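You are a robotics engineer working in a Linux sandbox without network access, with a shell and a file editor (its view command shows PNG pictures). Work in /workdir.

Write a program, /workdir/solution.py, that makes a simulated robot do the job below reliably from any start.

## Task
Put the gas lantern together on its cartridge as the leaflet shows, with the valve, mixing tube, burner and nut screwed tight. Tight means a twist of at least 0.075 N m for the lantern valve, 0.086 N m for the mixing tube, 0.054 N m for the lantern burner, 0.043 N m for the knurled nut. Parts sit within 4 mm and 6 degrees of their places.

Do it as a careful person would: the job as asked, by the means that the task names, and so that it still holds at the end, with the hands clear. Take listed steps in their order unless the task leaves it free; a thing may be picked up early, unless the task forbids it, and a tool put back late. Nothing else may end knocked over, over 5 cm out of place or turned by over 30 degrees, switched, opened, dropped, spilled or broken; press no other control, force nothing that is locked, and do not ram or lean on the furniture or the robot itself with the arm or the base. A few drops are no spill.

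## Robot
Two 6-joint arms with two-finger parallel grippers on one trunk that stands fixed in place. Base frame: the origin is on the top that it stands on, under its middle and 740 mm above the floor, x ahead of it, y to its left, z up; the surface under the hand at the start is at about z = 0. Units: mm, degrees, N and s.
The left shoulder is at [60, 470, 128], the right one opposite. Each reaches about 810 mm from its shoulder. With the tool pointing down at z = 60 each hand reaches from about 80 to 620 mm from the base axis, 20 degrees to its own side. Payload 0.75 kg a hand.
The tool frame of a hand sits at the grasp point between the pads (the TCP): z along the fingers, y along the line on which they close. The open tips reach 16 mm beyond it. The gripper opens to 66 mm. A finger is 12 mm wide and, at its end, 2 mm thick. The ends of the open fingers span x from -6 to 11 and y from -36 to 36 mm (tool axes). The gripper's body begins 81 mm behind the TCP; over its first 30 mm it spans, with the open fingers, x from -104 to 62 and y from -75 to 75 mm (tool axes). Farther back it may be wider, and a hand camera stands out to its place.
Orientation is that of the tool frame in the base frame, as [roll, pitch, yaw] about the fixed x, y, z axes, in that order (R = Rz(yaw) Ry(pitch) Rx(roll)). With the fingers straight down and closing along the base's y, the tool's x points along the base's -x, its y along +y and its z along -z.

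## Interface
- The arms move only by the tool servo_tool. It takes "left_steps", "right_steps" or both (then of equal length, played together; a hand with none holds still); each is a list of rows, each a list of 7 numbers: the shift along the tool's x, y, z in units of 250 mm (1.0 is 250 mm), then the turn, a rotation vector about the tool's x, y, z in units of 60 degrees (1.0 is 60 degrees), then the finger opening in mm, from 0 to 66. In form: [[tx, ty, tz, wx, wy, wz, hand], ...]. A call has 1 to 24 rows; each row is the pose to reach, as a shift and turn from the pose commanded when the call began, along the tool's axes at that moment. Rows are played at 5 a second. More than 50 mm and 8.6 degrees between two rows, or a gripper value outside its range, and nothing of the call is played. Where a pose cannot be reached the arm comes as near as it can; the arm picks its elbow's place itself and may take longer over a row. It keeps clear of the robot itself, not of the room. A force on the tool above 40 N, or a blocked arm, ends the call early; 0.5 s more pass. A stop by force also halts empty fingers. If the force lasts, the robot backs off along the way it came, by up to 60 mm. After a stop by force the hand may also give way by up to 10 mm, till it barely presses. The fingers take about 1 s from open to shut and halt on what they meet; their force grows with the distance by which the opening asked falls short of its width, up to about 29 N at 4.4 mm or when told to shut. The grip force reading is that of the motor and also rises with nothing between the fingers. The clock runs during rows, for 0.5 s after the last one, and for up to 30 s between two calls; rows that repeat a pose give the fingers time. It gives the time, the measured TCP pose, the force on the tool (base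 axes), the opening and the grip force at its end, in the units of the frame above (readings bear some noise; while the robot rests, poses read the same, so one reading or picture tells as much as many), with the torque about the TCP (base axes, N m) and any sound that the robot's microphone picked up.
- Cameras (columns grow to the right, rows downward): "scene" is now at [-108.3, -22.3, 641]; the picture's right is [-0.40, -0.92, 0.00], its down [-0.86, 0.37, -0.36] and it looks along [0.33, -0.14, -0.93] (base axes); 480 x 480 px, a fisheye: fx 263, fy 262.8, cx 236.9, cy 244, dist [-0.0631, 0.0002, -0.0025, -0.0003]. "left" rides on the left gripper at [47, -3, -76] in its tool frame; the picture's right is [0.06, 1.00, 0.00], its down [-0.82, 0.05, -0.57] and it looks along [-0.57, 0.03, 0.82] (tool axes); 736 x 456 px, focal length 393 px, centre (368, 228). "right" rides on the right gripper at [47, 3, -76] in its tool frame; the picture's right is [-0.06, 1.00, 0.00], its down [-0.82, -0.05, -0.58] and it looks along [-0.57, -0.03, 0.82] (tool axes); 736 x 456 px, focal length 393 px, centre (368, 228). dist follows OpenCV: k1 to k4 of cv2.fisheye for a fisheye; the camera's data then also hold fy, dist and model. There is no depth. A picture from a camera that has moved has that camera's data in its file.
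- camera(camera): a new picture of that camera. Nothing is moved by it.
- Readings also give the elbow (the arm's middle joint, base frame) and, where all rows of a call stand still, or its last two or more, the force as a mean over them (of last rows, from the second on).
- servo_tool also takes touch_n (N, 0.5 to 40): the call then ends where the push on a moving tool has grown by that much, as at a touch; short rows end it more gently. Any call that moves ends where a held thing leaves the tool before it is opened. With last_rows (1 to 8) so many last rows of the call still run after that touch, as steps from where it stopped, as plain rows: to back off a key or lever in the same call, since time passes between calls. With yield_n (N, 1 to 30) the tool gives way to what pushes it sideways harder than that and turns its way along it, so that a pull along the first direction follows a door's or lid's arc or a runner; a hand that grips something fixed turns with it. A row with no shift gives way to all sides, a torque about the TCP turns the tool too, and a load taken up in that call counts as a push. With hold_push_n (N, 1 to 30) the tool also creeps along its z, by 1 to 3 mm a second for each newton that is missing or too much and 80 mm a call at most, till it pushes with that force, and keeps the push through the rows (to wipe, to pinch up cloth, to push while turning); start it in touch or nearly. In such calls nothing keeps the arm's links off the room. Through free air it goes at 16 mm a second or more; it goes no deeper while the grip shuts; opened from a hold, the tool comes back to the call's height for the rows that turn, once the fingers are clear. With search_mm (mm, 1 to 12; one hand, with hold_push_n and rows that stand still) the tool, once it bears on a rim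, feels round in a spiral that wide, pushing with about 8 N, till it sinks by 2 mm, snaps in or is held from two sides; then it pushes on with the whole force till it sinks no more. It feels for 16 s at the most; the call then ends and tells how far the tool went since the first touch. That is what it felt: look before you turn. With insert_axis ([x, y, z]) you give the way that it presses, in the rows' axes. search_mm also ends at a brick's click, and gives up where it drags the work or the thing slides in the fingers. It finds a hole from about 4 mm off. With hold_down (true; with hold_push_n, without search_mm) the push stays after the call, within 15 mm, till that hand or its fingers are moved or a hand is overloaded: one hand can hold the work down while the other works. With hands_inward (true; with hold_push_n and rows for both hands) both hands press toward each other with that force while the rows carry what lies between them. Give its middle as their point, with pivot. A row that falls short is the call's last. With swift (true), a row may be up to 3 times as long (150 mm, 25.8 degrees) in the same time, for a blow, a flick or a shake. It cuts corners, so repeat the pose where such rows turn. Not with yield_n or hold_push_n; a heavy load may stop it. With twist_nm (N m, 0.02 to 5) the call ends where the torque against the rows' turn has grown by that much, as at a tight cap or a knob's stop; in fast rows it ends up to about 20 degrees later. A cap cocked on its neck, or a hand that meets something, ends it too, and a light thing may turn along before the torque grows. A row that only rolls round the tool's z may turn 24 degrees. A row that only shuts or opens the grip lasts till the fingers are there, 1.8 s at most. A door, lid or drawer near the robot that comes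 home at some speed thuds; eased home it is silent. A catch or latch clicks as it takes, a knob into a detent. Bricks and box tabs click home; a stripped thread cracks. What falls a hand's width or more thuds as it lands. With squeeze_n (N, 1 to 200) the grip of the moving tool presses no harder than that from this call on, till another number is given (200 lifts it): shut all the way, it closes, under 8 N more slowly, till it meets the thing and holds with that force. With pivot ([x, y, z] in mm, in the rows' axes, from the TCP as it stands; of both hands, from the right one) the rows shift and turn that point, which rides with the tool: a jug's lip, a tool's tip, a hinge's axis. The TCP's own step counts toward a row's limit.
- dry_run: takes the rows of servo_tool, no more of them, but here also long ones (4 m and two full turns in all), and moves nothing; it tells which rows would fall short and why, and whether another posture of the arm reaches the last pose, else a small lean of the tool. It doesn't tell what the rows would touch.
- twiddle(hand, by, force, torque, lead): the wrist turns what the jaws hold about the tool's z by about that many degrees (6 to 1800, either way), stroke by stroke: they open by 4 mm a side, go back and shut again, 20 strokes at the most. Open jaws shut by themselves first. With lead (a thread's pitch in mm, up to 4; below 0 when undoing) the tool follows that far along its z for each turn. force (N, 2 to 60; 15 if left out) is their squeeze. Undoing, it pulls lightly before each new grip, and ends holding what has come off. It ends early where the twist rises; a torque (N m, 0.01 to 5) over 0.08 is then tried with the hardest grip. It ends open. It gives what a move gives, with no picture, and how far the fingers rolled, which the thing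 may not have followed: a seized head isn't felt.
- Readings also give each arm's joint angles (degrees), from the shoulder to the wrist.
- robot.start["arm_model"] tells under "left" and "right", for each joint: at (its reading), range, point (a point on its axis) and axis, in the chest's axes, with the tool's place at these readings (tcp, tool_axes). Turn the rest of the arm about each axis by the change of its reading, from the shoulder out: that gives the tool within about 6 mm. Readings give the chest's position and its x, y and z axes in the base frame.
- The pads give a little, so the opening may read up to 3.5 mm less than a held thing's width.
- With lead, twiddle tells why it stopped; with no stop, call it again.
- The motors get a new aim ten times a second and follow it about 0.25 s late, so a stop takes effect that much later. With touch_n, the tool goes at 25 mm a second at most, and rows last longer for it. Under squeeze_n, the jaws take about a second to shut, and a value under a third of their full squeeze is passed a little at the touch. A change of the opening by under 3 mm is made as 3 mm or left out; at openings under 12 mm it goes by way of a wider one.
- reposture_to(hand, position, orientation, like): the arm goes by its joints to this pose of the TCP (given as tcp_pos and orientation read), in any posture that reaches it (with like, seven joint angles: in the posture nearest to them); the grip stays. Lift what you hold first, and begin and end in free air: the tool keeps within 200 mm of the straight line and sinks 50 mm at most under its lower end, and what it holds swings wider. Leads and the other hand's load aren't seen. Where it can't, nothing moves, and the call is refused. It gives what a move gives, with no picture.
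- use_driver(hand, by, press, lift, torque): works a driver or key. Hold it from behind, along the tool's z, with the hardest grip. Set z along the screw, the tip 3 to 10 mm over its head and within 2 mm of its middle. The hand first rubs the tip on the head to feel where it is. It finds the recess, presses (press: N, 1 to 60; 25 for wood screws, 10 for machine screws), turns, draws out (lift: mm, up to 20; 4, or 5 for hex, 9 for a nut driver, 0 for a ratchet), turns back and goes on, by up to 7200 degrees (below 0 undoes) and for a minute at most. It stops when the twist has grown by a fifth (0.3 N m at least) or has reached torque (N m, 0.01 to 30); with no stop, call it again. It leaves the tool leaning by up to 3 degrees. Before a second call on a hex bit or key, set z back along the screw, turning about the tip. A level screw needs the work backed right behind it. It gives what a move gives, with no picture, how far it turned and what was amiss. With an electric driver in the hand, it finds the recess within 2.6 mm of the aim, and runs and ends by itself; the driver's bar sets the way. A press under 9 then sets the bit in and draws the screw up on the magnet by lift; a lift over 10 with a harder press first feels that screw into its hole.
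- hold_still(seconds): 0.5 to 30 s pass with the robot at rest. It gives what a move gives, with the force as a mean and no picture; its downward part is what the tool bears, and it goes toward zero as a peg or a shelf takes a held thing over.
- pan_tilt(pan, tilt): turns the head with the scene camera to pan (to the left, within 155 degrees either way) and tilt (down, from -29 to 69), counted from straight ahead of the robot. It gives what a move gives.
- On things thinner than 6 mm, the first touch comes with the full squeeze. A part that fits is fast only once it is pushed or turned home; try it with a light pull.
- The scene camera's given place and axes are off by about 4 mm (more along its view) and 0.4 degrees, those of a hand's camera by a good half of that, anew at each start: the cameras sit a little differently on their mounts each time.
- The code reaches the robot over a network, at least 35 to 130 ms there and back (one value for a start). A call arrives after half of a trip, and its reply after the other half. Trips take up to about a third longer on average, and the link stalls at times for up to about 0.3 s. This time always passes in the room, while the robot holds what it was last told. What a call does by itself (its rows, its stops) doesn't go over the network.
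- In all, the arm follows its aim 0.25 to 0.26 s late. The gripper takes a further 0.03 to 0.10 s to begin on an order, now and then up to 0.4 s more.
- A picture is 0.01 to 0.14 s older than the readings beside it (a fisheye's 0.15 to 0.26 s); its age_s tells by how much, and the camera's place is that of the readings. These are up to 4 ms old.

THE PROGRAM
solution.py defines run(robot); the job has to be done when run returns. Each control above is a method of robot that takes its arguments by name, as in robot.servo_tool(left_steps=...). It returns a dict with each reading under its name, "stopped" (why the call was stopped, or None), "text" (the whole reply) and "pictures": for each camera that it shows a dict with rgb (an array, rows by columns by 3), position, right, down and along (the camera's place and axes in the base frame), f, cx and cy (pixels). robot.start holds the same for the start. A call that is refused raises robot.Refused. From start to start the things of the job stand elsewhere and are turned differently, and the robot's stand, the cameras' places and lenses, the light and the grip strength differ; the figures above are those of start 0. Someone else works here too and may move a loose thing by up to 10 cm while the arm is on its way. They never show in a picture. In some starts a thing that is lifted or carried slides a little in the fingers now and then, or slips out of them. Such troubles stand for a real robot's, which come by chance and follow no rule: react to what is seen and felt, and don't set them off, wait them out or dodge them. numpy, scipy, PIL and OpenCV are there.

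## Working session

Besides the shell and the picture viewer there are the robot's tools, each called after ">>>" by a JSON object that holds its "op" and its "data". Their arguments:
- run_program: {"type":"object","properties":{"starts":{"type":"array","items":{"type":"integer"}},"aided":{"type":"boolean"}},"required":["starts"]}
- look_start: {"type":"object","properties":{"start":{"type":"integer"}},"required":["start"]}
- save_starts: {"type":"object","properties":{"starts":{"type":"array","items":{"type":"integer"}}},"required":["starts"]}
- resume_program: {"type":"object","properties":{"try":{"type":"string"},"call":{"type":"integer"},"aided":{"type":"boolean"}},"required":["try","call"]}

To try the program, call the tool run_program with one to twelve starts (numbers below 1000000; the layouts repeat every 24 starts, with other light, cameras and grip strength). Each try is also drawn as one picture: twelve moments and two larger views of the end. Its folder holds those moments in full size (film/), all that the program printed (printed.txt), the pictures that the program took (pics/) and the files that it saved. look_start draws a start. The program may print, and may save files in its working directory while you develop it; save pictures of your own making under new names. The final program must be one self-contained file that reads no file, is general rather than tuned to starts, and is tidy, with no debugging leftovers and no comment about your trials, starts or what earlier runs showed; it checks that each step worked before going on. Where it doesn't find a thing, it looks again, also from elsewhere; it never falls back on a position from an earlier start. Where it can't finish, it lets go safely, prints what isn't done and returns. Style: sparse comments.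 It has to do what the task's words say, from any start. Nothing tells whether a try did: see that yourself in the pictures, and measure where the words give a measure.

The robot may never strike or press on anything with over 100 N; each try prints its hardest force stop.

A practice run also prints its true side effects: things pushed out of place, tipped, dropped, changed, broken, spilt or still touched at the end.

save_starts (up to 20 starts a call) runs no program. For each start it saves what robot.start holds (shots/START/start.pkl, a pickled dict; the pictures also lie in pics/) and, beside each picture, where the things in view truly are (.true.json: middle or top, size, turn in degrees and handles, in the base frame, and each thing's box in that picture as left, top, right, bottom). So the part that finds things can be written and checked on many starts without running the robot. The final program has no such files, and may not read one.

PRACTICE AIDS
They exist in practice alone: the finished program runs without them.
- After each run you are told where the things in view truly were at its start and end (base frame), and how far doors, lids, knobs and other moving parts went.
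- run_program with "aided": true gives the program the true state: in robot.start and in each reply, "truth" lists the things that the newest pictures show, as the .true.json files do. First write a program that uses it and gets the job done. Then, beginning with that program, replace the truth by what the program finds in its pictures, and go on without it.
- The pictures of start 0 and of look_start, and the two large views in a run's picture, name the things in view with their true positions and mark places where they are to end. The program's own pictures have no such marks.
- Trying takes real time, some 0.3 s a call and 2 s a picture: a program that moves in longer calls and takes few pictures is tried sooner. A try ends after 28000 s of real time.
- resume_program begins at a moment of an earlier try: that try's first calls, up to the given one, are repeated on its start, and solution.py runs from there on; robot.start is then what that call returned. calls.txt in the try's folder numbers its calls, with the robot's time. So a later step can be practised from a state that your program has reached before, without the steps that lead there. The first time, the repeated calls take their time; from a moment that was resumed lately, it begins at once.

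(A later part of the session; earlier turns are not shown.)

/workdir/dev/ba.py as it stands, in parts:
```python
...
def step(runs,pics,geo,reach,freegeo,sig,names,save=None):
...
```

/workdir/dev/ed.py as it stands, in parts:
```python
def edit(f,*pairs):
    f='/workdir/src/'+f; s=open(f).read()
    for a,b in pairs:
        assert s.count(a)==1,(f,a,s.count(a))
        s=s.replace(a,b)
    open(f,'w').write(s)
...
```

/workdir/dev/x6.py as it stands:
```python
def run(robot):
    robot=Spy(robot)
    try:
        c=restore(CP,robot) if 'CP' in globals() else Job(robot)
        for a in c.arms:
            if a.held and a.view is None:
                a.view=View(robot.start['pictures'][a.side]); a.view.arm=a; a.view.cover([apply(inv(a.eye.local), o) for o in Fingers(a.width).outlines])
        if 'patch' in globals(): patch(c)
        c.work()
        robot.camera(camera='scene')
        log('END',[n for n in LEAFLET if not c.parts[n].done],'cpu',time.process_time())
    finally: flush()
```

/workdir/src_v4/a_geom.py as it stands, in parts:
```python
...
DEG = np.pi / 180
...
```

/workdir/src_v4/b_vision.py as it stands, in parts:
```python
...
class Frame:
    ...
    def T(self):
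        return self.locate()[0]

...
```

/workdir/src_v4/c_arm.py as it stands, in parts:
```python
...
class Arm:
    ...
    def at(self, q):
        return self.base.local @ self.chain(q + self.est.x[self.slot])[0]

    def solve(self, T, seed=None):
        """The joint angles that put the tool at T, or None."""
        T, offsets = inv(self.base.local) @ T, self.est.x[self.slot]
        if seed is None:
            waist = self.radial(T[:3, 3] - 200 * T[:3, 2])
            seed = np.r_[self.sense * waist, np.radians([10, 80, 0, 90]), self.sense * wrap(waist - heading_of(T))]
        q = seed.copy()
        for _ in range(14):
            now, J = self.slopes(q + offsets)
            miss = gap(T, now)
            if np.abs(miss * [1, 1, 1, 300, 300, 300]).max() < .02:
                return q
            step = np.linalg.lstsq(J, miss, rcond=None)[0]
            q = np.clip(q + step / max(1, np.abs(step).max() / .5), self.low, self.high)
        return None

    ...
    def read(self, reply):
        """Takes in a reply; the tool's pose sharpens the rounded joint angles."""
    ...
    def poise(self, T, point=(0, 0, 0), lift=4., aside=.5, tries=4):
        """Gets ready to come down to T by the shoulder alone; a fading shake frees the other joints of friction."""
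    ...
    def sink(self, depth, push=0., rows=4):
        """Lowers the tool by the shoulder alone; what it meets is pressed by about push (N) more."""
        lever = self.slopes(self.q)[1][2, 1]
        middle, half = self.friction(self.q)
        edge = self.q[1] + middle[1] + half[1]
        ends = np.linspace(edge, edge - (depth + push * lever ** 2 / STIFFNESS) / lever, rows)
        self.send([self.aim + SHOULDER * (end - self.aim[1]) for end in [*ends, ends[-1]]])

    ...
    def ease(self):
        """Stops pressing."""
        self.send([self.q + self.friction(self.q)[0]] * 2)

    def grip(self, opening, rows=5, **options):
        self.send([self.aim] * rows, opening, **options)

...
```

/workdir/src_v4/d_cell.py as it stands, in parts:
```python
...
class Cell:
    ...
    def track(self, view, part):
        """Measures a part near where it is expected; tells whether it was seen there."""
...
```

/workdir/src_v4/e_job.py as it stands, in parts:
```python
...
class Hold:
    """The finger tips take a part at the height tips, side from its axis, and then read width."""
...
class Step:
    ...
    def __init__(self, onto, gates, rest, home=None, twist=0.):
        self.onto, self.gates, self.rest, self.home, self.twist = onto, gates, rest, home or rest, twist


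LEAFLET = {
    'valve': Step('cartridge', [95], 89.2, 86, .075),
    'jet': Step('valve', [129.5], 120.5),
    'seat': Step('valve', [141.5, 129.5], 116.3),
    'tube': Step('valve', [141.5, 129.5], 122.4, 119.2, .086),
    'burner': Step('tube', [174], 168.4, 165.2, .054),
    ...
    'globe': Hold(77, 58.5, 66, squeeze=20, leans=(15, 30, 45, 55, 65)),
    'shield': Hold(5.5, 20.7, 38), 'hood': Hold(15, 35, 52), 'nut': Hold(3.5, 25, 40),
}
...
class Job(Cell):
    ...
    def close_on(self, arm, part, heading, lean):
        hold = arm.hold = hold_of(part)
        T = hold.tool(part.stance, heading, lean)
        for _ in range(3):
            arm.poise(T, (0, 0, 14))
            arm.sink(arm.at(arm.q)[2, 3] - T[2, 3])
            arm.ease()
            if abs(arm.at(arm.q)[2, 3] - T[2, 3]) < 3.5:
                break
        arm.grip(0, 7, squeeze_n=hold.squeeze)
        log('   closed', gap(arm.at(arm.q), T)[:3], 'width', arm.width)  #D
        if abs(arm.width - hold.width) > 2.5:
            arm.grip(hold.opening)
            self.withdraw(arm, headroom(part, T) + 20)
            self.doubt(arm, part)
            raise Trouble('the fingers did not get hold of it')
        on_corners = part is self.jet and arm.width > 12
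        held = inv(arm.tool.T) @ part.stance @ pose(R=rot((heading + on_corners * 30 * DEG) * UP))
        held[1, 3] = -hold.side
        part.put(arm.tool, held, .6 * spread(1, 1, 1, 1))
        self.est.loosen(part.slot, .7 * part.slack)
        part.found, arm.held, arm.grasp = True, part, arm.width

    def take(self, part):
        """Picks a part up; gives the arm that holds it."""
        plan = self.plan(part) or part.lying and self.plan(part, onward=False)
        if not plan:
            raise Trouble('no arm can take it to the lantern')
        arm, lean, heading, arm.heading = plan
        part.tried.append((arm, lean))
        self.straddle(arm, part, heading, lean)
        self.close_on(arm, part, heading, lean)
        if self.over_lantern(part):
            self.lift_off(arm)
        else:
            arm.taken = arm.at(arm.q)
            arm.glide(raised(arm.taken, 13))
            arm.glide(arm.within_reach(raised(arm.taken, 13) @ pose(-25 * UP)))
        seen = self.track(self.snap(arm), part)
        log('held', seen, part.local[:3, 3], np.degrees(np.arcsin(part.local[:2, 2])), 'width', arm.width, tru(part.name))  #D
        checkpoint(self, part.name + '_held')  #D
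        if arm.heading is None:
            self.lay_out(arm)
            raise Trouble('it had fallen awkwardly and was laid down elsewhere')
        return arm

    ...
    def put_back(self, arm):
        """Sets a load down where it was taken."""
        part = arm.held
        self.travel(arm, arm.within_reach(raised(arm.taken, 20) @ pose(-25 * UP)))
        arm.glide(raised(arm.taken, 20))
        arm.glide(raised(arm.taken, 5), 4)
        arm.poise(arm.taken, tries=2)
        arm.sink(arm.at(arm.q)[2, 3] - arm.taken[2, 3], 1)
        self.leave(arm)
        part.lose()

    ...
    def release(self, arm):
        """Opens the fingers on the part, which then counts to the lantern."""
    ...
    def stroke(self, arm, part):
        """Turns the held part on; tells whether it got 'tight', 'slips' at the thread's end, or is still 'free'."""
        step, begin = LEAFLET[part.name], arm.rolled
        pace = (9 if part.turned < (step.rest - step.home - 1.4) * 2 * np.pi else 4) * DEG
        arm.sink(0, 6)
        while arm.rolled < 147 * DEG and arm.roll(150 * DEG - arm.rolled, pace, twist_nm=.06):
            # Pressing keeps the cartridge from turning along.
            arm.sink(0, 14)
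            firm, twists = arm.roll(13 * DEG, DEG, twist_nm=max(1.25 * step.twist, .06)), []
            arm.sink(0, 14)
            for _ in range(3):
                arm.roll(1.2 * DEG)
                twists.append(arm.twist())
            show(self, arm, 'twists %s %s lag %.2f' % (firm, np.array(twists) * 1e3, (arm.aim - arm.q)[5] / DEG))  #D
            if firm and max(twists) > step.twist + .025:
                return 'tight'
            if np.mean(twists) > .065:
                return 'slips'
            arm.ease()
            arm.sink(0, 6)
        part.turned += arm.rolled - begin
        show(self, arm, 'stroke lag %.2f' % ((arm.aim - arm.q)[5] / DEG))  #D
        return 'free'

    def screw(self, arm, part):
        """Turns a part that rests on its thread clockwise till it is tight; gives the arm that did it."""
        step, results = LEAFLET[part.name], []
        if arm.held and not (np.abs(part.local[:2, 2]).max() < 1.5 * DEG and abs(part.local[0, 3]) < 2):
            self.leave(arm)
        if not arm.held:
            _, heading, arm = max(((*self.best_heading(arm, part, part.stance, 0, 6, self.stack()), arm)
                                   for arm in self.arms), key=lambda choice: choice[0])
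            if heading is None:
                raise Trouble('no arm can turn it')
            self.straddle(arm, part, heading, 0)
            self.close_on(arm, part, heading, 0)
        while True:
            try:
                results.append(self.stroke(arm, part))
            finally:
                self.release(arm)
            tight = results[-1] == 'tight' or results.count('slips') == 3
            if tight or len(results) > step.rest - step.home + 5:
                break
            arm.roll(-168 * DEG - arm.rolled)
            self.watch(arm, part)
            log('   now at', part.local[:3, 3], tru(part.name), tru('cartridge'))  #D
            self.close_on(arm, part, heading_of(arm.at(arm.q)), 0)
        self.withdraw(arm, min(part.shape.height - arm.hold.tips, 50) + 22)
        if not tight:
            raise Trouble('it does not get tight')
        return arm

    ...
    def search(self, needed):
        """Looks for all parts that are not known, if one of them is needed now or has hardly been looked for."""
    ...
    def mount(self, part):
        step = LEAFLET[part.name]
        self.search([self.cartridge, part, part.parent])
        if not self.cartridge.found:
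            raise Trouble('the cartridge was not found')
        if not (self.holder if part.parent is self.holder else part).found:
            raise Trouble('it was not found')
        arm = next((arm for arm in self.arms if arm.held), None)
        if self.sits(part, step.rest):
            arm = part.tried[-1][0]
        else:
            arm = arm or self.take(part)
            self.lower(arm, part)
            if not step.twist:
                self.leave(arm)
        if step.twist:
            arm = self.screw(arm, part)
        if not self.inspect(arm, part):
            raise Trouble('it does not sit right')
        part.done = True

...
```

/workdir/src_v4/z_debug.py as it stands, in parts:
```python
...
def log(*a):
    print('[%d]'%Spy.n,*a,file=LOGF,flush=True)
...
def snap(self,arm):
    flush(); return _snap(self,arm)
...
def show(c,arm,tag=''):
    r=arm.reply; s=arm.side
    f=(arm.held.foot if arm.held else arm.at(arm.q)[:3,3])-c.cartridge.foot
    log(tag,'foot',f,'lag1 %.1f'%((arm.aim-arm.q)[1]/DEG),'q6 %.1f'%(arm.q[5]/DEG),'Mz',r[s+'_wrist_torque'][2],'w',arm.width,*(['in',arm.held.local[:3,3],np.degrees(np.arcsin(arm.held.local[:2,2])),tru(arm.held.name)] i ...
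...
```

```bash
cd /workdir; sed -n '/rests/,$p' runs/033_start13/log.txt | grep -v -E 'fit|->' | sed 's/  */ /g; s/\[ /[/g' | cut -c1-220 | head -130
```

```text
[657] rests foot [-0.13 0.37 255.81] lag1 0.2 q6 1.5 Mz 0.0 w 25.1
[658] P 2 daim [-0.1 -1.34 -0.02 0.12 0.17 -0.04] dq [0. 0.08 -0.15 0. 0.27 0. ] lag [-0. -1.23 -0.23 -0. -0.27 -0. ] q [76.02 16.3 59.68 0.41 90.47 1.47] z 277.6 w 25.1
[659] P 5 daim [0. 0. 0. 0. 0. 0.] dq [-0.01 -0.01 -0.01 -0. 0. -0. ] lag [0.01 -1.22 -0.22 -0. -0.27 0. ] q [76.01 16.29 59.66 0.41 90.47 1.47] z 277.8 w 40.3
[660] P 6 daim [-0.07 1.72 -8.62 0.02 8.03 0.03] dq [-0.11 0.09 -7.48 0.06 7.31 0.02] lag [0.06 0.41 -1.36 -0.04 0.45 0.01] q [75.89 16.38 52.19 0.48 97.79 1.49] z 314.4 w 40.3
[660] travel spare -1 via 0
[661] P 21 daim [-76.49 -49.04 63.02 -0.72 -0.28 0.55] dq [-77.17 -47.62 62.21 -0.04 0.01 -0.37] lag [0.73 -1.02 0.1 -0.72 0. 0.93] q [-1.28 -31.24 114.4 0.43 97.8 1.12] z 251.1 w 40.3
[661] travel spare 12 via 0
[662] P 21 daim [78.29 61.91 -90.08 0.18 18.39 0.35] dq [78.93 61.7 -89.24 -0.49 18.06 1.18] lag [-0.56 -0.56 -0.94 0.21 0.34 -0.3 ] q [78.2 29.32 25.58 0.72 113.25 2.59] z 333.7 w 39.9
[664] P 7 daim [-0.46 3.96 0.24 0.17 3.4 0.12] dq [-0.27 3.34 -0.2 0.28 3.75 0.12] lag [-0.34 0.25 -0.35 0.1 -0. -0.3 ] q [77.93 32.66 25.38 1.01 116.99 2.71] z 305.4 w 39.9
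[666] P 5 daim [-0. -3.46 6.93 -0.13 -3.34 -0.13] dq [-0.02 -1.36 6.53 -0.13 -3.18 0.09] lag [-0.33 -2.03 0.05 0.11 -0.15 -0.52] q [77.91 31.3 31.91 0.88 113.82 2.81] z 286.5 w 39.9
[667] P 11 daim [0.08 -0.35 2.71 -0. -1.78 0.12] dq [-0.06 -1.19 3.61 0.05 -2.48 -0.09] lag [-0.18 -1.19 -0.92 0.06 0.57 -0.31] q [77.85 30.11 35.53 0.92 111.34 2.71] z 279.2 w 39.9
[667] poise [1.01 1.5 2.6 ] [0.18 -0.13 0.54 -0.06 -0.57 0.31]
[668] P 9 daim [-0.14 0.04 -0.43 0.05 0.46 -0.25] dq [-0.13 0.01 -0.1 0.01 0.4 -0.31] lag [-0.06 -1.2 -0.82 0.05 0.18 -0.01] q [77.72 30.12 35.43 0.93 111.73 2.41] z 279.6 w 39.9
[668] poise [0.29 0. 2.1 ] [0.06 -0.12 0.44 -0.05 -0.18 0.01]
[669] P 5 daim [0. 1.35 0. 0. 0. 0. ] dq [-0.03 -0.06 0. 0.05 0.07 -0. ] lag [0.02 0.22 -0.47 -0.04 -0.04 0. ] q [77.69 30.05 35.43 0.99 111.81 2.41] z 280.1 w 39.9
[670] P 2 daim [-0.02 -1.52 0.09 0.04 0.04 -0. ] dq [0.01 0.05 0.17 0. -0.2 0. ] lag [-0.01 -1.35 -0.55 -0. 0.2 -0. ] q [77.7 30.1 35.6 0.99 111.6 2.41] z 278.9 w 39.9
[671] P 7 daim [0. 0. 0. 0. 0. 0.] dq [-0.04 -0.09 0.09 0.03 -0.01 -0.01] lag [0.03 -1.26 -0.64 -0.04 0.22 0.01] q [77.67 30.01 35.69 1.02 111.59 2.4 ] z 279.3 w 24.8
[671] closed [-0.51 1.61 2.5 ] width 24.8
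[672] P 5 daim [0. 1.91 0. 0. 0. 0. ] dq [-0.07 0.38 -0.56 -0.03 0.47 0.01] lag [0.09 0.27 -0.07 -0.01 -0.25 -0.01] q [77.6 30.38 35.12 0.99 112.06 2.41] z 278.8 w 24.8
[673] P 18 daim [0. 0. 0. 0. 0. -152.41] dq [-0.07 0.01 0.08 0.04 -0.74 -151.99] lag [0.16 0.26 -0.16 -0.05 0.49 -0.43] q [77.53 30.4 35.2 1.03 111.31 -149.58] z 278.3 w 24.8
[673] stroke lag -0.43 foot [-0.23 0.29 256.47] lag1 0.3 q6 -149.6 Mz 0.06 w 24.8
[674] P 2 daim [-0.16 -1.57 -0.22 0.05 -0.49 0.43] dq [0.01 -0.08 0.11 -0.04 -0.11 -0.1 ] lag [-0.01 -1.24 -0.49 0.04 0.11 0.1 ] q [77.54 30.32 35.31 0.99 111.21 -149.68] z 278.5 w 24.8
[675] P 5 daim [0. 0. 0. 0. 0. 0.] dq [0.03 -0.01 0.39 -0.01 -0.21 0.01] lag [-0.04 -1.22 -0.88 0.05 0.32 0.09] q [77.57 30.31 35.7 0.98 110.99 -149.67] z 276.7 w 39.9
[676] P 17 daim [0. 0. 0. 0. 0. 317.67] dq [-0.04 -0.13 -0.72 0.04 0.38 317.47] lag [0. -1.09 -0.16 0.01 -0.06 0.3 ] q [77.53 30.18 34.98 1.03 111.37 167.79] z 281.2 w 39.9
[677] now at [-0.2 -0.1 256.63] T([170.0, 0.0] z[255.0, 275.0] y108.0 t0 @677) T([178.0, -2.0] z[0.0, 95.0] y-108.0 t0 @677)
[678] P 9 daim [0.11 -0.2 0.01 -0.04 0.31 -0.2 ] dq [0.05 -0.11 0.3 0.16 0.22 -0.05] lag [0.06 -1.18 -0.44 -0.19 0.04 0.15] q [77.58 30.07 35.28 1.19 111.59 167.74] z 280.7 w 39.9
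[678] poise [0.1 0.06 0.3 ] [-0.06 -0.14 0.06 0.19 -0.04 -0.15]
[679] P 5 daim [0. 1.56 0. 0. 0. 0. ] dq [0.01 0.43 -1.08 -0.16 0.61 -0.02] lag [-0. -0.05 0.68 0.12 -0.6 0.05] q [77.59 30.5 34.2 1.03 112.2 167.72] z 282.3 w 39.9
[680] P 2 daim [0. -1.25 -1.06 -0.12 0.6 -0.05] dq [-0. 0.01 -0.57 -0.02 0.33 -0. ] lag [0. -1.32 0.19 0.02 -0.33 0. ] q [77.59 30.51 33.63 1.01 112.53 167.72] z 284.9 w 39.9
[681] P 11 daim [0.05 -0.31 1.01 -0.03 -0.57 0.17] dq [0.13 -0.51 1.46 -0.1 -1.05 0.35] lag [-0.08 -1.11 -0.25 0.09 0.14 -0.18] q [77.72 30. 35.09 0.91 111.48 168.07] z 282.2 w 39.9
[681] poise [0.2 0.81 -0.61] [0.08 -0.2 -0.13 -0.09 -0.14 0.18]
[682] P 11 daim [-0.06 0.07 0.1 0.07 0.12 -0.14] dq [-0.09 -0.03 0.16 0.2 0.08 -0.27] lag [0.01 -1.08 -0.41 -0.11 0.06 0.09] q [77.63 29.96 35.24 1.1 111.57 167.8 ] z 281.8 w 39.9
[682] poise [0.22 0.23 0.15] [-0.01 -0.24 0.03 0.11 -0.06 -0.09]
[683] P 5 daim [0. 1.66 0. 0. 0. 0. ] dq [-0.04 0.09 -0.05 -0.02 0.09 0.02] lag [0.04 0.41 -0.33 -0. -0.08 -0.01] q [77.59 30.05 35.19 1.08 111.65 167.83] z 281.3 w 39.9
[684] P 2 daim [-0.04 -1.72 -0.05 0. 0.08 0.01] dq [0.04 -0.04 0.08 -0.18 0.21 0.04] lag [-0.04 -1.26 -0.46 0.18 -0.21 -0.04] q [77.62 30.01 35.27 0.9 111.87 167.87] z 281.3 w 39.9
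[685] P 11 daim [0.05 0.14 0.02 -0.09 -0.03 0.06] dq [-0.03 -0.04 -0.39 -0.01 0.03 0.03] lag [0.04 -1.09 -0.05 0.11 -0.27 -0.01] q [77.6 29.97 34.88 0.89 111.9 167.9 ] z 283.4 w 39.9
[685] poise [-0.6 -0.63 -1.59] [-0.04 -0.23 -0.33 -0.11 0.27 0.01]
[686] P 11 daim [0.03 0.07 0.26 0.09 -0.22 -0.01] dq [0.02 0.02 0.41 0.11 -0.4 0.02] lag [0.02 -1.1 -0.46 0. 0.13 -0.03] q [77.62 29.98 35.29 1. 111.5 167.93] z 281.3 w 39.9
[686] poise [-0.23 0.29 0.39] [-0.02 -0.22 0.08 -0. -0.13 0.03]
[687] P 5 daim [0. 1.62 0. 0. 0. 0. ] dq [0.01 -0.01 0.18 -0.09 0.1 -0.01] lag [-0. 0.46 -0.58 0.09 -0.07 0. ] q [77.63 29.97 35.48 0.91 111.6 167.92] z 280.5 w 39.9
[688] P 2 daim [0. -1.77 0.2 -0.09 0.07 -0. ] dq [-0. 0.06 0.41 -0.14 -0.12 0.07] lag [0. -1.36 -0.79 0.14 0.12 -0.07] q [77.63 30.03 35.89 0.77 111.48 167.99] z 278.1 w 39.9
[689] P 7 daim [0. 0. 0. 0. 0. 0.] dq [-0.01 -0.03 -0.21 0.03 0.4 -0.05] lag [0.01 -1.33 -0.58 0.11 -0.28 -0.02] q [77.62 30. 35.68 0.8 111.88 167.94] z 279.3 w 24.8
[689] closed [0.08 3.37 3.38] width 24.8
[690] P 5 daim [0. 1.98 0. 0. 0. 0. ] dq [-0.04 0.28 -0.41 0.16 0.09 -0.03] lag [0.05 0.37 -0.18 -0.05 -0.37 0.01] q [77.57 30.28 35.27 0.96 111.97 167.9 ] z 279.0 w 24.8
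[691] P 23 daim [0. 0. 0. 0. 0. -194.27] dq [0.1 0.03 0.01 0.13 -0.59 -193.81] lag [-0.04 0.33 -0.19 -0.19 0.22 -0.44] q [77.67 30.31 35.29 1.1 111.38 -25.91] z 278.6 w 24.8
[692] P 15 daim [0. 0. 0. 0. 0. -123.63] dq [0.02 0.07 -0. -0.09 0.4 -123.82] lag [-0.07 0.26 -0.19 -0.1 -0.19 -0.25] q [77.7 30.38 35.28 1.01 111.79 -149.74] z 278.0 w 24.8
[692] stroke lag -0.25 foot [1.03 -1.56 255.32] lag1 0.3 q6 -149.7 Mz 0.02 w 24.8
[693] P 2 daim [0.07 -1.57 -0.19 0.1 0.19 0.25] dq [-0.01 -0.01 0. -0. 0.01 -0.06] lag [0.01 -1.3 -0.38 0. -0.01 0.06] q [77.69 30.37 35.29 1.01 111.8 -149.8 ] z 278.1 w 24.8
[694] P 5 daim [0. 0. 0. 0. 0. 0.] dq [-0.02 -0.04 0.03 0.06 -0. -0. ] lag [0.03 -1.26 -0.41 -0.05 -0.01 0.06] q [77.67 30.34 35.32 1.06 111.79 -149.8 ] z 278.3 w 39.9
[695] P 17 daim [0. 0. 0. 0. 0. 317.8] dq [-0.04 -0.04 -0.23 0.04 0.1 317.5 ] lag [0.07 -1.23 -0.18 -0.1 -0.11 0.36] q [77.63 30.3 35.09 1.1 111.9 167.7 ] z 279.7 w 39.9
[696] now at [-0.14 -0.17 255.61] T([170.0, 0.0] z[254.0, 274.0] y149.0 t0 @696) T([178.0, -2.0] z[0.0, 95.0] y-108.0 t0 @696)
[697] P 11 daim [-0.15 -0.4 0.5 -0.01 -0.52 -0.48] dq [-0.14 -0.32 0.41 -0.23 -0.4 -0.01] lag [0.06 -1.31 -0.09 0.13 -0.24 -0.11] q [77.49 29.98 35.49 0.87 111.5 167.69] z 280.4 w 39.9
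[697] poise [-0.83 -0.59 -1.42] [-0.06 -0.01 -0.29 -0.13 0.24 0.11]
[698] P 9 daim [0.05 0. 0.24 0.1 -0.19 -0.09] dq [0.01 -0.01 1.11 0.14 -0.58 -0.18] lag [0.05 -1.3 -1.19 -0.02 0.34 0.07] q [77.5 29.98 36.6 1.02 110.92 167.51] z 275.1 w 39.9
[698] poise [-0.32 -0.2 3.92] [-0.05 -0.02 0.81 0.02 -0.34 -0.07]
[699] P 5 daim [0. 1.13 0. 0. 0. 0. ] dq [-0.01 -0.01 -0.74 0.06 0.35 0.01] lag [0.02 -0.16 0.2 -0.06 -0.28 0.01] q [77.49 29.97 35.86 1.07 111.27 167.52] z 278.7 w 39.9
[700] P 2 daim [-0.02 -1.14 -0.58 0.06 0.28 -0.01] dq [0.03 -0.08 -0.46 0.03 0.34 -0.02] lag [-0.03 -1.23 0.08 -0.03 -0.34 0.02] q [77.52 29.89 35.41 1.1 111.61 167.5 ] z 281.6 w 39.9
[701] P 9 daim [0.06 0.01 -0.07 -0.07 -0.01 0.06] dq [0.02 -0.01 0.51 -0.07 -0.39 -0.01] lag [0.02 -1.21 -0.5 -0.03 0.04 0.09] q [77.53 29.88 35.91 1.03 111.22 167.49] z 279.2 w 39.9
[701] poise [-0.01 -0.06 0.6 ] [-0.02 -0.11 0.12 0.03 -0.04 -0.09]
[702] P 5 daim [0. 1.53 0. 0. 0. 0. ] dq [-0.01 0.01 0.19 -0.02 -0.02 -0.01] lag [0.01 0.3 -0.59 0.01 0.03 0.02] q [77.53 29.9 36.1 1.01 111.2 167.48] z 278.2 w 39.9
[703] P 2 daim [-0.01 -1.61 0.21 -0.01 -0.03 -0.02] dq [-0.01 0.19 -0.3 0.09 0.21 0.01] lag [0.01 -1.5 -0.08 -0.09 -0.21 -0.01] q [77.52 30.09 35.8 1.1 111.41 167.5 ] z 278.0 w 39.9
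[704] P 7 daim [0. 0. 0. 0. 0. 0.] dq [0.01 -0.16 0.9 -0.01 -0.63 -0. ] lag [0. -1.34 -0.98 -0.08 0.42 -0.01] q [77.53 29.93 36.7 1.09 110.78 167.49] z 275.0 w 25.1
[704] closed [-0.33 0.96 0.06] width 25.1
[705] P 5 daim [0. 1.99 0. 0. 0. 0. ] dq [-0.01 0.37 -0.59 0.02 0.43 0. ] lag [0.01 0.27 -0.39 -0.1 -0.01 -0.01] q [77.51 30.3 36.11 1.11 111.21 167.49] z 274.7 w 25.1
[706] P 23 daim [0. 0. 0. 0. 0. -194.02] dq [0. 0.62 -1.01 -0.11 0.68 -194.01] lag [0.01 -0.35 0.61 0.01 -0.7 -0.02] q [77.51 30.92 35.11 1. 111.9 -26.52] z 274.4 w 25.1
[707] P 15 daim [0. 0. 0. 0. 0. -123.47] dq [0.09 -0.18 0.41 -0.08 -0.21 -123.09] lag [-0.08 -0.16 0.2 0.09 -0.49 -0.41] q [77.6 30.74 35.52 0.92 111.69 -149.6 ] z 273.9 w 25.1
[707] stroke lag -0.41 foot [-0.04 -0.49 254.53] lag1 -0.2 q6 -149.6 Mz 0.07 w 25.1
[708] P 2 daim [0.08 -1.16 -0.58 -0.09 0.49 0.41] dq [0.01 0.13 -0.33 0.08 0.3 0.02] lag [-0.01 -1.46 -0.05 -0.08 -0.3 -0.02] q [77.61 30.87 35.19 1. 111.99 -149.58] z 274.4 w 25.1
[709] P 5 daim [0. 0. 0. 0. 0. 0.] dq [0.02 -0. 0.13 -0. -0.41 0. ] lag [-0.03 -1.46 -0.18 -0.08 0.11 -0.02] q [77.63 30.87 35.32 1. 111.58 -149.58] z 273.8 w 39.9
[710] P 17 daim [0. 0. 0. 0. 0. 317.58] dq [-0.01 -0.16 -0.52 -0.02 0.41 317.3 ] lag [-0.01 -1.29 0.34 -0.06 -0.3 0.25] q [77.62 30.71 34.8 0.98 111.99 167.72] z 277.6 w 39.9
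[711] now at [-0.09 -0.17 254.75] T([170.0, 0.0] z[253.0, 273.0] y-168.0 t0 @711) T([178.0, -2.0] z[0.0, 95.0] y-108.0 t0 @711)
[712] P 11 daim [-0.07 -0.8 0.55 0.08 -0.65 -0.33] dq [0.07 -0.44 0.21 0.01 -0.36 -0.01] lag [-0.15 -1.66 0.68 0.02 -0.59 -0.06] q [77.68 30.27 35.01 0.98 111.62 167.71] z 280.3 w 39.9
[712] poise [1.24 -0.18 -5.1 ] [0.15 0.34 -1.06 -0.02 0.59 0.06]
[713] P 11 daim [-0.12 -0.11 0.85 0.01 -0.47 -0.05] dq [-0.15 -0.71 2.16 -0. -1.34 0.01] lag [0.01 -0.95 -1.48 0.02 0.76 -0.07] q [77.53 29.56 37.17 0.98 110.28 167.72] z 275.8 w 39.9
[713] poise [-0.35 0.87 5.31] [-0.01 -0.37 1.1 -0.02 -0.76 0.07]
[714] P 11 daim [0.01 0.12 -0.88 0.02 0.61 -0.06] dq [0. -0.14 -1.87 0.13 1.33 -0.21] lag [0.01 -0.81 0.39 -0.11 -0.57 0.14] q [77.53 29.42 35.31 1.11 111.61 167.51] z 285.9 w 39.9
[714] poise [0.49 -0.78 -3.69] [-0.01 -0.51 -0.77 0.11 0.57 -0.14]
[715] P 11 daim [0.01 0.16 0.61 -0.09 -0.46 0.11] dq [-0.02 0.39 0.98 -0.3 -0.71 0.12] lag [0.03 -1.2 -0.6 0.19 0.14 0.02] q [77.51 29.81 36.29 0.81 110.9 167.63] z 278.0 w 39.9
[715] poise [-0.91 -0.05 1.04] [-0.03 -0.12 0.22 -0.19 -0.14 -0.02]
[716] P 5 daim [0. 1.51 0. 0. 0. 0. ] dq [0. 0.4 -0.18 0.19 0.09 -0.01] lag [0. -0.13 -0.24 -0.15 -0.06 0.02] q [77.51 30.21 36.1 0.99 110.99 167.62] z 275.5 w 39.9
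[717] P 2 daim [-0. -1.19 -0.14 0.15 0.06 -0.02] dq [-0.01 0.03 0.4 0.08 -0.22 0.01] lag [0.01 -1.35 -0.78 -0.08 0.22 -0.01] q [77.5 30.24 36.5 1.08 110.77 167.62] z 273.3 w 39.9
[718] P 7 daim [0. 0. 0. 0. 0. 0.] dq [-0.02 -0.05 0.1 0.1 -0.06 0.01] lag [0.03 -1.3 -0.88 -0.18 0.28 -0.01] q [77.49 30.19 36.6 1.17 110.71 167.63] z 273.3 w 24.8
[718] closed [-0.15 0.14 -0.81] width 24.8
[719] P 5 daim [0. 1.94 0. 0. 0. 0. ] dq [-0. 0.15 -0.22 0.03 0.16 0. ] lag [0.03 0.5 -0.66 -0.21 0.12 -0.02] q [77.48 30.34 36.39 1.21 110.87 167.63] z 273.1 w 24.8
[720] P 23 daim [0. 0. 0. 0. 0. -194.11] dq [0.01 0.1 -0.06 -0.11 0.13 -194.01] lag [0.02 0.4 -0.6 -0.1 -0.01 -0.12] q [77.49 30.44 36.32 1.09 111. -26.37] z 272.6 w 24.8
[721] P 15 daim [0. 0. 0. 0. 0. -123.52] dq [-0.01 0.35 -0.52 0. 0.33 -123.21] lag [0.03 0.05 -0.08 -0.1 -0.34 -0.43] q [77.48 30.79 35.8 1.09 111.33 -149.59] z 272.1 w 24.8
[721] stroke lag -0.43 foot [-0.01 -0.61 253.59] lag1 0.0 q6 -149.6 Mz 0.02 w 24.8
[722] P 2 daim [-0.03 -1.37 -0.3 0.1 0.34 0.43] dq [0.03 0.04 -0.09 -0.05 0.08 0. ] lag [-0.03 -1.36 -0.29 0.05 -0.08 -0. ] q [77.51 30.83 35.71 1.04 111.4 -149.58] z 272.3 w 24.8
[723] P 5 daim [0. 0. 0. 0. 0. 0.] dq [-0. -0. -0.01 0.06 -0.01 -0.04] lag [-0.02 -1.36 -0.28 -0.01 -0.07 0.03] q [77.5 30.83 35.7 1.1 111.4 -149.62] z 272.3 w 39.6
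[724] P 17 daim [0. 0. 0. 0. 0. 317.62] dq [-0.01 -0.06 0.28 0.18 -0.2 317.42] lag [-0.01 -1.31 -0.56 -0.19 0.13 0.22] q [77.49 30.77 35.98 1.28 111.2 167.81] z 271.4 w 39.6
[725] now at [-0.08 -0.11 253.68] T([170.0, 0.0] z[252.0, 272.0] y-125.0 t0 @725) T([178.0, -3.0] z[0.0, 95.0] y-108.0 t0 @725)
[726] P 11 daim [0.08 -1.01 0.75 -0.09 -0.62 -0.26] dq [0.03 -1.42 0.94 -0.24 -0.66 0.12] lag [0.04 -0.89 -0.74 -0.03 0.16 -0.16] q [77.53 29.35 36.92 1.04 110.55 167.93] z 278.7 w 39.6
[726] poise [-0.2 -0.1 1.76] [-0.04 -0.43 0.36 0.03 -0.16 0.16]
[727] P 11 daim [0.03 0.14 -0.29 -0.03 0.13 -0.12] dq [0. 0.44 -0.13 0.25 -0.14 -0.3 ] lag [0.04 -1.34 -0.61 -0.29 0.3 0.15] q [77.53 29.8 36.79 1.29 110.41 167.62] z 275.7 w 39.6
[727] poise [0.53 0.84 1.13] [-0.04 0.02 0.23 0.29 -0.3 -0.15]
[728] P 9 daim [0.03 -0.01 -0.19 -0.23 0.24 0.12] dq [0.09 -0.07 -0.19 -0.29 0.47 0.25] lag [-0.06 -1.27 -0.42 0. -0.17 -0.1 ] q [77.62 29.73 36.6 1. 110.88 167.88] z 277.2 w 39.6
[728] poise [0.6 -0.6 0.2] [0.06 -0.05 0.04 -0. 0.17 0.1 ]
[729] P 9 daim [-0.04 0. -0.03 0. -0.14 -0.08] dq [-0.02 0.01 -0.8 -0.1 0.21 0.02] lag [-0.03 -1.27 0.38 0.1 -0.38 -0.13] q [77.6 29.73 35.8 0.9 111.09 167.9 ] z 281.0 w 39.6
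[729] poise [-0.04 -0.17 -3.66] [0.03 -0.04 -0.76 -0.1 0.38 0.13]
[730] P 5 daim [0. 2.03 0. 0. 0. 0. ] dq [-0.01 1.09 0.11 0.01 0.03 -0.01] lag [0. -0.33 -0.34 0.01 -0.1 -0.02] q [77.59 30.82 35.91 0.91 111.11 167.89] z 271.3 w 39.6
[731] P 2 daim [-0. -1. -0.04 -0.01 0.1 0.02] dq [0.01 0.05 -1.12 -0.11 0.79 -0.01] lag [-0.01 -1.37 0.74 0.11 -0.79 0.01] q [77.6 30.87 34.79 0.8 111.91 167.89] z 276.3 w 39.6
[732] P 7 daim [0. 0. 0. 0. 0. 0.] dq [-0.02 0.02 0.8 0.19 -0.7 0.02] lag [0.01 -1.39 -0.06 -0.08 -0.09 -0.01] q [77.58 30.89 35.59 0.99 111.2 167.9 ] z 272.3 w 25.1
[732] closed [0.21 -1.25 -0.7 ] width 25.1
[733] P 5 daim [0. 2.04 0. 0. 0. 0. ] dq [-0.01 0.01 0.02 0.01 -0.09 -0. ] lag [0.02 0.64 -0.08 -0.08 0. -0.01] q [77.57 30.89 35.61 0.99 111.11 167.9 ] z 272.2 w 24.8
[734] P 23 daim [0. 0. 0. 0. 0. -194.27] dq [-0.06 -0.09 0.18 -0.12 0.2 -194. ] lag [0.08 0.73 -0.26 0.03 -0.2 -0.28] q [77.51 30.8 35.79 0.88 111.32 -26.1 ] z 272.1 w 24.8
[735] P 15 daim [0. 0. 0. 0. 0. -123.63] dq [-0.03 0.32 -0.31 -0.08 -0.04 -123.49] lag [0.11 0.41 0.04 0.12 -0.16 -0.41] q [77.48 31.12 35.49 0.79 111.27 -149.59] z 270.9 w 24.8
[735] stroke lag -0.41 foot [0.68 -0.69 252.23] lag1 0.4 q6 -149.6 Mz 0.08 w 24.8
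[736] P 2 daim [-0.11 -1.74 -0.42 -0.12 0.16 0.41] dq [0.04 -0.06 0.04 -0.11 0.01 -0.1 ] lag [-0.04 -1.27 -0.42 0.11 -0.01 0.1 ] q [77.52 31.06 35.53 0.68 111.28 -149.69] z 271.2 w 24.8
[737] P 5 daim [0. 0. 0. 0. 0. 0.] dq [-0.09 -0.01 -0.01 0.22 -0. -0.01] lag [0.05 -1.27 -0.41 -0.11 -0.01 0.11] q [77.43 31.06 35.52 0.9 111.28 -149.7 ] z 271.2 w 39.9
[738] P 17 daim [0. 0. 0. 0. 0. 317.7] dq [0.02 -0.01 0.07 -0.18 -0.04 317.53] lag [0.03 -1.26 -0.49 0.07 0.03 0.27] q [77.45 31.05 35.6 0.72 111.25 167.83] z 271.0 w 39.9
[739] now at [-0.06 -0.09 252.71] T([171.0, 0.0] z[251.0, 271.0] y-84.0 t0 @739) T([179.0, -3.0] z[0.0, 95.0] y-109.0 t0 @739)
[740] P 11 daim [0.02 -1.39 1.37 0.21 -0.81 -0.11] dq [0.12 -1.45 1.12 0.18 -0.45 0.05] lag [-0.07 -1.21 -0.23 0.11 -0.34 0.11] q [77.57 29.6 36.72 0.9 110.8 167.88] z 277.6 w 39.9
[740] poise [0.42 -0.94 -0.7 ] [0.07 -0.11 -0.15 -0.11 0.34 -0.11]
[741] P 9 daim [-0.05 0.04 0.12 0.09 -0.27 0.09] dq [-0.15 0.01 -0.01 0.11 -0.41 0.09] lag [0.08 -1.22 -0.23 0. 0.07 0.02] q [77.42 29.62 36.71 1. 110.39 167.98] z 277.6 w 39.9
[741] poise [-0.81 0.36 -0.73] [-0.08 -0.1 -0.15 -0. -0.07 -0.02]
[742] P 9 daim [0.07 0. 0.12 0. 0.06 0.02] dq [0.08 -0.01 0.32 0.02 -0.15 0.03] lag [0.01 -1.21 -0.55 -0.01 0.22 -0.02] q [77.5 29.61 37.03 1.02 110.24 168.01] z 276.1 w 39.9
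[742] poise [-0.12 0.53 0.8 ] [-0.01 -0.11 0.17 0.01 -0.22 0.02]
[743] P 9 daim [0. 0. -0.13 -0.01 0.18 -0.01] dq [-0.02 0.04 0.29 -0.02 -0.07 -0.02] lag [0.03 -1.25 -0.84 0.01 0.29 0. ] q [77.47 29.65 37.32 0.99 110.17 167.99] z 274.3 w 39.9
[743] poise [-0.34 0.21 2.21] [-0.03 -0.07 0.46 -0.01 -0.29 -0. ]
[744] P 5 daim [0. 1.34 0. 0. 0. 0. ] dq [-0.01 0.36 -0.52 -0.03 0.42 -0. ] lag [0.01 -0.27 0.05 0.03 -0.36 0. ] q [77.47 30.01 36.8 0.97 110.59 167.99] z 273.9 w 39.9
[745] P 2 daim [-0.01 -1.04 -0.43 -0.03 0.36 -0. ] dq [0.01 -0.09 0. 0.13 0.3 -0.02] lag [-0.01 -1.23 -0.38 -0.13 -0.3 0.02] q [77.47 29.92 36.8 1.1 110.89 167.97] z 274.6 w 39.9
[746] P 7 daim [0. 0. 0. 0. 0. 0.] dq [-0. 0.01 -0.07 -0.1 0.03 0.03] lag [-0.01 -1.24 -0.31 -0.03 -0.33 -0.01] q [77.47 29.93 36.73 0.99 110.92 168. ] z 274.8 w 24.8
[746] closed [-0.18 2.06 2.79] width 24.8
[747] P 5 daim [0. 1.89 0. 0. 0. 0. ] dq [-0.01 0.06 -0.06 0.01 -0.06 -0. ] lag [0.01 0.58 -0.25 -0.03 -0.27 -0. ] q [77.46 30. 36.67 1. 110.86 167.99] z 274.6 w 24.8
[748] P 23 daim [0. 0. 0. 0. 0. -194.33] dq [0.07 0.42 -0.54 0.11 -0.15 -193.89] lag [-0.07 0.16 0.29 -0.14 -0.12 -0.45] q [77.54 30.42 36.13 1.11 110.71 -25.89] z 273.7 w 24.8
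[749] P 15 daim [0. 0. 0. 0. 0. -123.66] dq [0.03 -0.12 0.27 -0.05 0.28 -123.71] lag [-0.1 0.28 0.02 -0.09 -0.4 -0.4 ] q [77.57 30.29 36.39 1.06 110.99 -149.6 ] z 273.4 w 24.8
[749] stroke lag -0.40 foot [0.14 -1.1 251.3 ] lag1 0.3 q6 -149.6 Mz 0.01 w 24.8
[750] P 2 daim [0.1 -1.6 -0.4 0.09 0.4 0.4 ] dq [0.02 0.17 -0.31 0.04 0.42 -0.18] lag [-0.02 -1.49 -0.07 -0.04 -0.42 0.18] q [77.58 30.46 36.08 1.1 111.41 -149.78] z 273.5 w 24.8
[751] P 5 daim [0. 0. 0. 0. 0. 0.] dq [-0.06 -0.05 -0.17 0.1 -0.09 -0.01] lag [0.04 -1.44 0.1 -0.14 -0.33 0.19] q [77.53 30.41 35.91 1.2 111.32 -149.79] z 274.8 w 39.9
[752] P 17 daim [0. 0. 0. 0. 0. 317.79] dq [-0.01 -0.01 0.6 -0.02 -0.32 317.89] lag [0.05 -1.43 -0.49 -0.12 -0.02 0.09] q [77.51 30.41 36.51 1.18 111.01 168.1 ] z 272.0 w 39.9
```

```bash
cd /workdir; cat > dev/turns.py <<'E'
import re,glob,sys
for f in sorted(glob.glob('runs/02[679]*/log.txt')+glob.glob('runs/03[1-9]*/log.txt')+glob.glob('runs/0[4-9]*/log.txt')):
    cur=None; out=[]
    for l in open(f):
        m=re.search(r'\] plan (\w+)',l)
        if m: cur=m.group(1); ev=[]
        if cur not in('valve','tube','burner','nut'): continue
        q=re.search(r'q6 (-?[\d.]+)',l)
        if ' rests ' in l: q0=float(q.group(1)); ev=[]; n=0
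        elif ' stroke ' in l: n+=1
        elif ' twists ' in l:
            t=re.search(r'twists (\w+) \[(.*?)\]',l); sg=1
            ev.append('%.2f:%s%d'%(n*.883+(168-float(q.group(1)))/360-.47,t.group(1)[0],max(map(float,t.group(2).split()))))
        elif 'CHECKPOINT '+cur+'\n' in l: out.append(cur[0]+' '+' '.join(ev))
    print(f[5:-8],' | '.join(out))
E
python3 dev/turns.py
```

```text
026_start1 v 2.99:T129 | t 3.02:T130 | b 2.99:T135 | n 6.07:T166
026_start12 v 3.01:T122 | t 3.06:T207 | b 3.01:T78 2.19:T76 2.20:T101 | n 6.02:T97
026_start4 v 2.31:T149 | t 3.02:T159 | b 3.02:T89 | n 6.06:T107
027_start10 v 2.31:T111 | t 2.27:T148 | b 2.28:T129 | n 6.32:T81
027_start2 v 2.97:T135 | t 3.03:T170 | b 3.00:T82 | n 6.05:T72
027_start21 v 2.98:T120
027_start6 v 3.64:T192 | t 3.04:T211 | b 3.00:T114 | n 5.82:T237
029_start10 v 2.32:T138 | t 2.26:T178 | b 2.29:T99
029_start21 v 2.32:T143 | t 3.05:T150 | b 3.02:T139 | n 6.30:T128
029_start8 v 2.99:T154 | t 3.03:T149 | b 3.07:T104 | n 6.02:T127
029_start9 v 2.98:T172 | t 3.03:T151 | b 3.00:T121 | n 6.06:T91
031_start11 v 2.99:T127 | t 3.03:T149 | b 3.01:T97 | n 6.07:T186
031_start13 v 3.00:T152 | t 3.07:F86 3.57:F27 3.65:T182 | b 2.99:T120 | n 4.16:T74
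031_start14 v 2.99:T132 | t 3.05:F39 3.20:T119 | b 2.97:T89 | n 6.30:T88
031_start15 v 3.65:T140 | t 3.02:T151 | b 3.00:T123 | n 6.50:T145
031_start16 v 2.97:T168 | t 3.07:T140 | b 3.01:T89
031_start17 v 2.31:T135 | t 3.21:T189 | b 3.00:T89 | n 6.52:T173
031_start18 v 2.98:T146 | t 3.03:T143 | b 2.99:T83 | n 6.07:T115
031_start19 v 2.97:T170 | t 3.03:T177 | b 3.02:T69 3.04:T96 | n 6.27:T98
032_start13 
033_start13 
```

```bash
cd /workdir; grep -h "inspect" runs/031_start1[14589]/log.txt runs/031_start17/log.txt | sed 's/  */ /g' | grep -E "z\[2(49|50|51)" | cut -c1-120; python3 - <<'E'
exec(open('/workdir/dev/ed.py').read())
edit('e_job.py',
("""        for _ in range(3):
            arm.poise(T, (0, 0, 14))
            arm.sink(arm.at(arm.q)[2, 3] - T[2, 3])
            arm.ease()
            if abs(arm.at(arm.q)[2, 3] - T[2, 3]) < 3.5:
                break
        arm.grip(0, 7, squeeze_n=hold.squeeze)
""","""        for tolerance in (3.5, 3.5, 3.5, np.inf):
            arm.poise(T, (0, 0, 14))
            arm.sink(arm.above(T))
            arm.ease()
            if abs(arm.above(T)) < tolerance:
                arm.grip(0, 7, squeeze_n=hold.squeeze)
                if abs(arm.above(T)) < tolerance + 1:
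                    break
                log('   regrip', arm.above(T))  #D
                arm.grip(hold.opening)
"""),
("arm.sink(arm.at(arm.q)[2, 3] - arm.taken[2, 3], 1)","arm.sink(arm.above(arm.taken), 1)"),
("'nut': Hold(3.5, 25, 40),","'nut': Hold(5, 25, 40),"),
("""        step, begin = LEAFLET[part.name], arm.rolled
        pace = (9 if part.turned < (step.rest - step.home - 1.4) * 2 * np.pi else 4) * DEG
""","""        step = LEAFLET[part.name]
        pace = (9 if part.turned < step.turns - 1.4 else 4) * DEG
"""),
("""        part.turned += arm.rolled - begin
        show(self, arm, 'stroke lag""","""        show(self, arm, 'stroke lag"""),
("""        while True:
            try:
                results.append(self.stroke(arm, part))
            finally:
                self.release(arm)
            tight = results[-1] == 'tight' or results.count('slips') == 3
            if tight or len(results) > step.rest - step.home + 5:
                break
""","""        while True:
            begin = arm.rolled
            try:
                results.append(self.stroke(arm, part))
            finally:
                part.turned += (arm.rolled - begin) / (2 * np.pi)
                self.release(arm)
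            # A stop before the thread's end has to be met again with a new grip.
            needed = 1 if part.turned > step.turns - .5 else 2
            tight = results[-needed:] == ['tight'] * needed or results.count('slips') == 3
            log('   turned %.2f of %.1f' % (part.turned, step.turns), results[-1])  #D
            if tight or len(results) > step.turns + 6:
                break
"""),
("""        self.onto, self.gates, self.rest, self.home, self.twist = onto, gates, rest, home or rest, twist
""","""        self.onto, self.gates, self.rest, self.home, self.twist = onto, gates, rest, home or rest, twist
        self.turns = self.rest - self.home
"""),
("""        seen = self.track(self.snap(arm), part)
        log('held', seen, part.local""","""        self.track(self.snap(arm), part)
        log('held', part.local"""),
)
edit('c_arm.py',("""    def solve(self, T, seed=None):""","""    def above(self, T):
        return self.at(self.q)[2, 3] - T[2, 3]

    def solve(self, T, seed=None):"""))
E
./build.sh src/z_debug.py dev/x6.py; ./lg.sh 031_17 "plan nut" | tail -32
```

```text
[674] inspect [0. 0.36 1.4 ] [-0.11 0.22] T([172.0, 0.0] z[249.0, 269.0] y-139.0 t0 @674) T([181.0, 0.0] z[0.0, 95.0] y-
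[756] inspect [-0.01 -0.27 0.92] [ 0.18 -0.38] T([171.0, 0.0] z[249.0, 269.0] y-134.0 t0 @756) T([179.0, -1.0] z[0.0, 95
[710] inspect [-0.22 -0.31 0.07] [-0.1 -0.02] T([179.0, 12.0] z[249.0, 269.0] y-138.0 t0 @710) T([187.0, 12.0] z[0.0, 95
[681] inspect [-0.14 0.35 1.08] [-0.19 0.29] T([170.0, 1.0] z[249.0, 269.0] y-155.0 t0 @681) T([178.0, 1.0] z[0.0, 95.0]
[682] inspect [-0.47 -0.36 1.28] [ 0.05 -0.48] T([178.0, -1.0] z[249.0, 269.0] y-133.0 t0 @682) T([186.0, -2.0] z[0.0, 9
[686] inspect [ 0.72 -0.03 2.02] [0.33 0.11] T([168.0, 2.0] z[250.0, 270.0] y-21.0 t0 @686) T([176.0, 2.0] z[0.0, 95.0] 
[719] inspect [ 0.64 -0.13 0.1 ] [0.3 0.09] T([168.0, 2.0] z[249.0, 269.0] y-146.0 t0 @719) T([176.0, 2.0] z[0.0, 95.0] 
[537] plan nut 33.7 right [15. 88.2 76.96] 
[550] closed [-0.1 -0.85 1.72] width 24.8
[553] held True [2.91 0. 22.42] [-14.8 -0.08] width 24.8 T([71, -102] z[36, 56] y-117.0 t0 @553)
[553] vantage 0.97 [37.58 -73.89 0. ]
[556] vantage True True foot [38.1 -76.55 272.86] lag1 0.3 q6 -7.5 Mz -0.02 w 24.8 in [2.94 0. 22.33] [-14.77 0.03] T([206, -75] z[272, 293] y-128.0 t0 @556)
[564] gate foot [-0.64 0.96 255.61] lag1 0.0 q6 0.8 Mz -0.03 w 24.8
[566] rests foot [-0.63 0.85 255.77] lag1 0.2 q6 0.9 Mz 0.03 w 24.8
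[581] closed [-0.62 1.54 -2.01] width 24.8
[583] stroke lag 0.47 foot [-0.39 1.97 257.93] lag1 0.2 q6 149.6 Mz 0.0 w 24.8
[592] closed [0.05 0.36 -2.82] width 24.5
[595] stroke lag 0.22 foot [-0.59 1.05 254.14] lag1 0.5 q6 149.8 Mz 0.03 w 24.1
[606] closed [-0.58 -0.05 -0.9 ] width 24.8
[609] stroke lag 0.33 foot [-0.43 1.05 253.27] lag1 0.3 q6 149.7 Mz 0.01 w 24.8
[623] closed [0.36 0.26 -2.08] width 24.5
[626] stroke lag 0.38 foot [0.12 0.64 252.24] lag1 0.3 q6 149.6 Mz 0.03 w 24.1
[637] closed [0.33 1.06 -2.48] width 24.8
[640] stroke lag 0.54 foot [0.34 1.65 251.61] lag1 -0.1 q6 149.5 Mz 0.03 w 24.8
[649] closed [-0.06 0.08 -0.5 ] width 24.8
[652] stroke lag 0.19 foot [0.2 0.54 251.11] lag1 0.6 q6 149.8 Mz 0.0 w 24.8
[663] closed [0.12 0.09 1.9 ] width 24.8
[666] stroke lag 0.34 foot [0.66 0.3 250.45] lag1 0.6 q6 149.7 Mz 0.01 w 24.8
[683] closed [-0.17 1.37 -7.88] width 33.8
[686] inspect [0.72 -0.03 2.02] [0.33 0.11] T([168, 2] z[250, 270] y-21.0 t0 @686) T([176, 2] z[0, 95] y-90.0 t0 @686)
[686] TROUBLE nut the fingers did not get hold of it < assemble mount screw close_on w [15.8, 40]
[687] truth T([168, 2] z[250, 270] y-21.0 t0 @687) T([176, 2] z[0, 95] y-90.0 t0 @687)
[703] closed [0.35 -0.47 -1.23] width 24.8
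[706] REPLY servo_tool stopped in row 8 (left hand): the torque grew by the amount asked
[708] REPLY servo_tool stopped in row 12 (left hand): the torque grew by the amount asked
[715] twists True [79.21 147.33 173.87] lag -1.49 foot [1.39 -0.93 250.59] lag1 1.4 q6 -124.4 Mz 0.2 w 24.8
[719] inspect [0.64 -0.13 0.1 ] [0.3 0.09] T([168, 2] z[249, 269] y-146.0 t0 @719) T([176, 2] z[0, 95] y-90.0 t0 @719)
[722] END [] cpu 86.188484378
```

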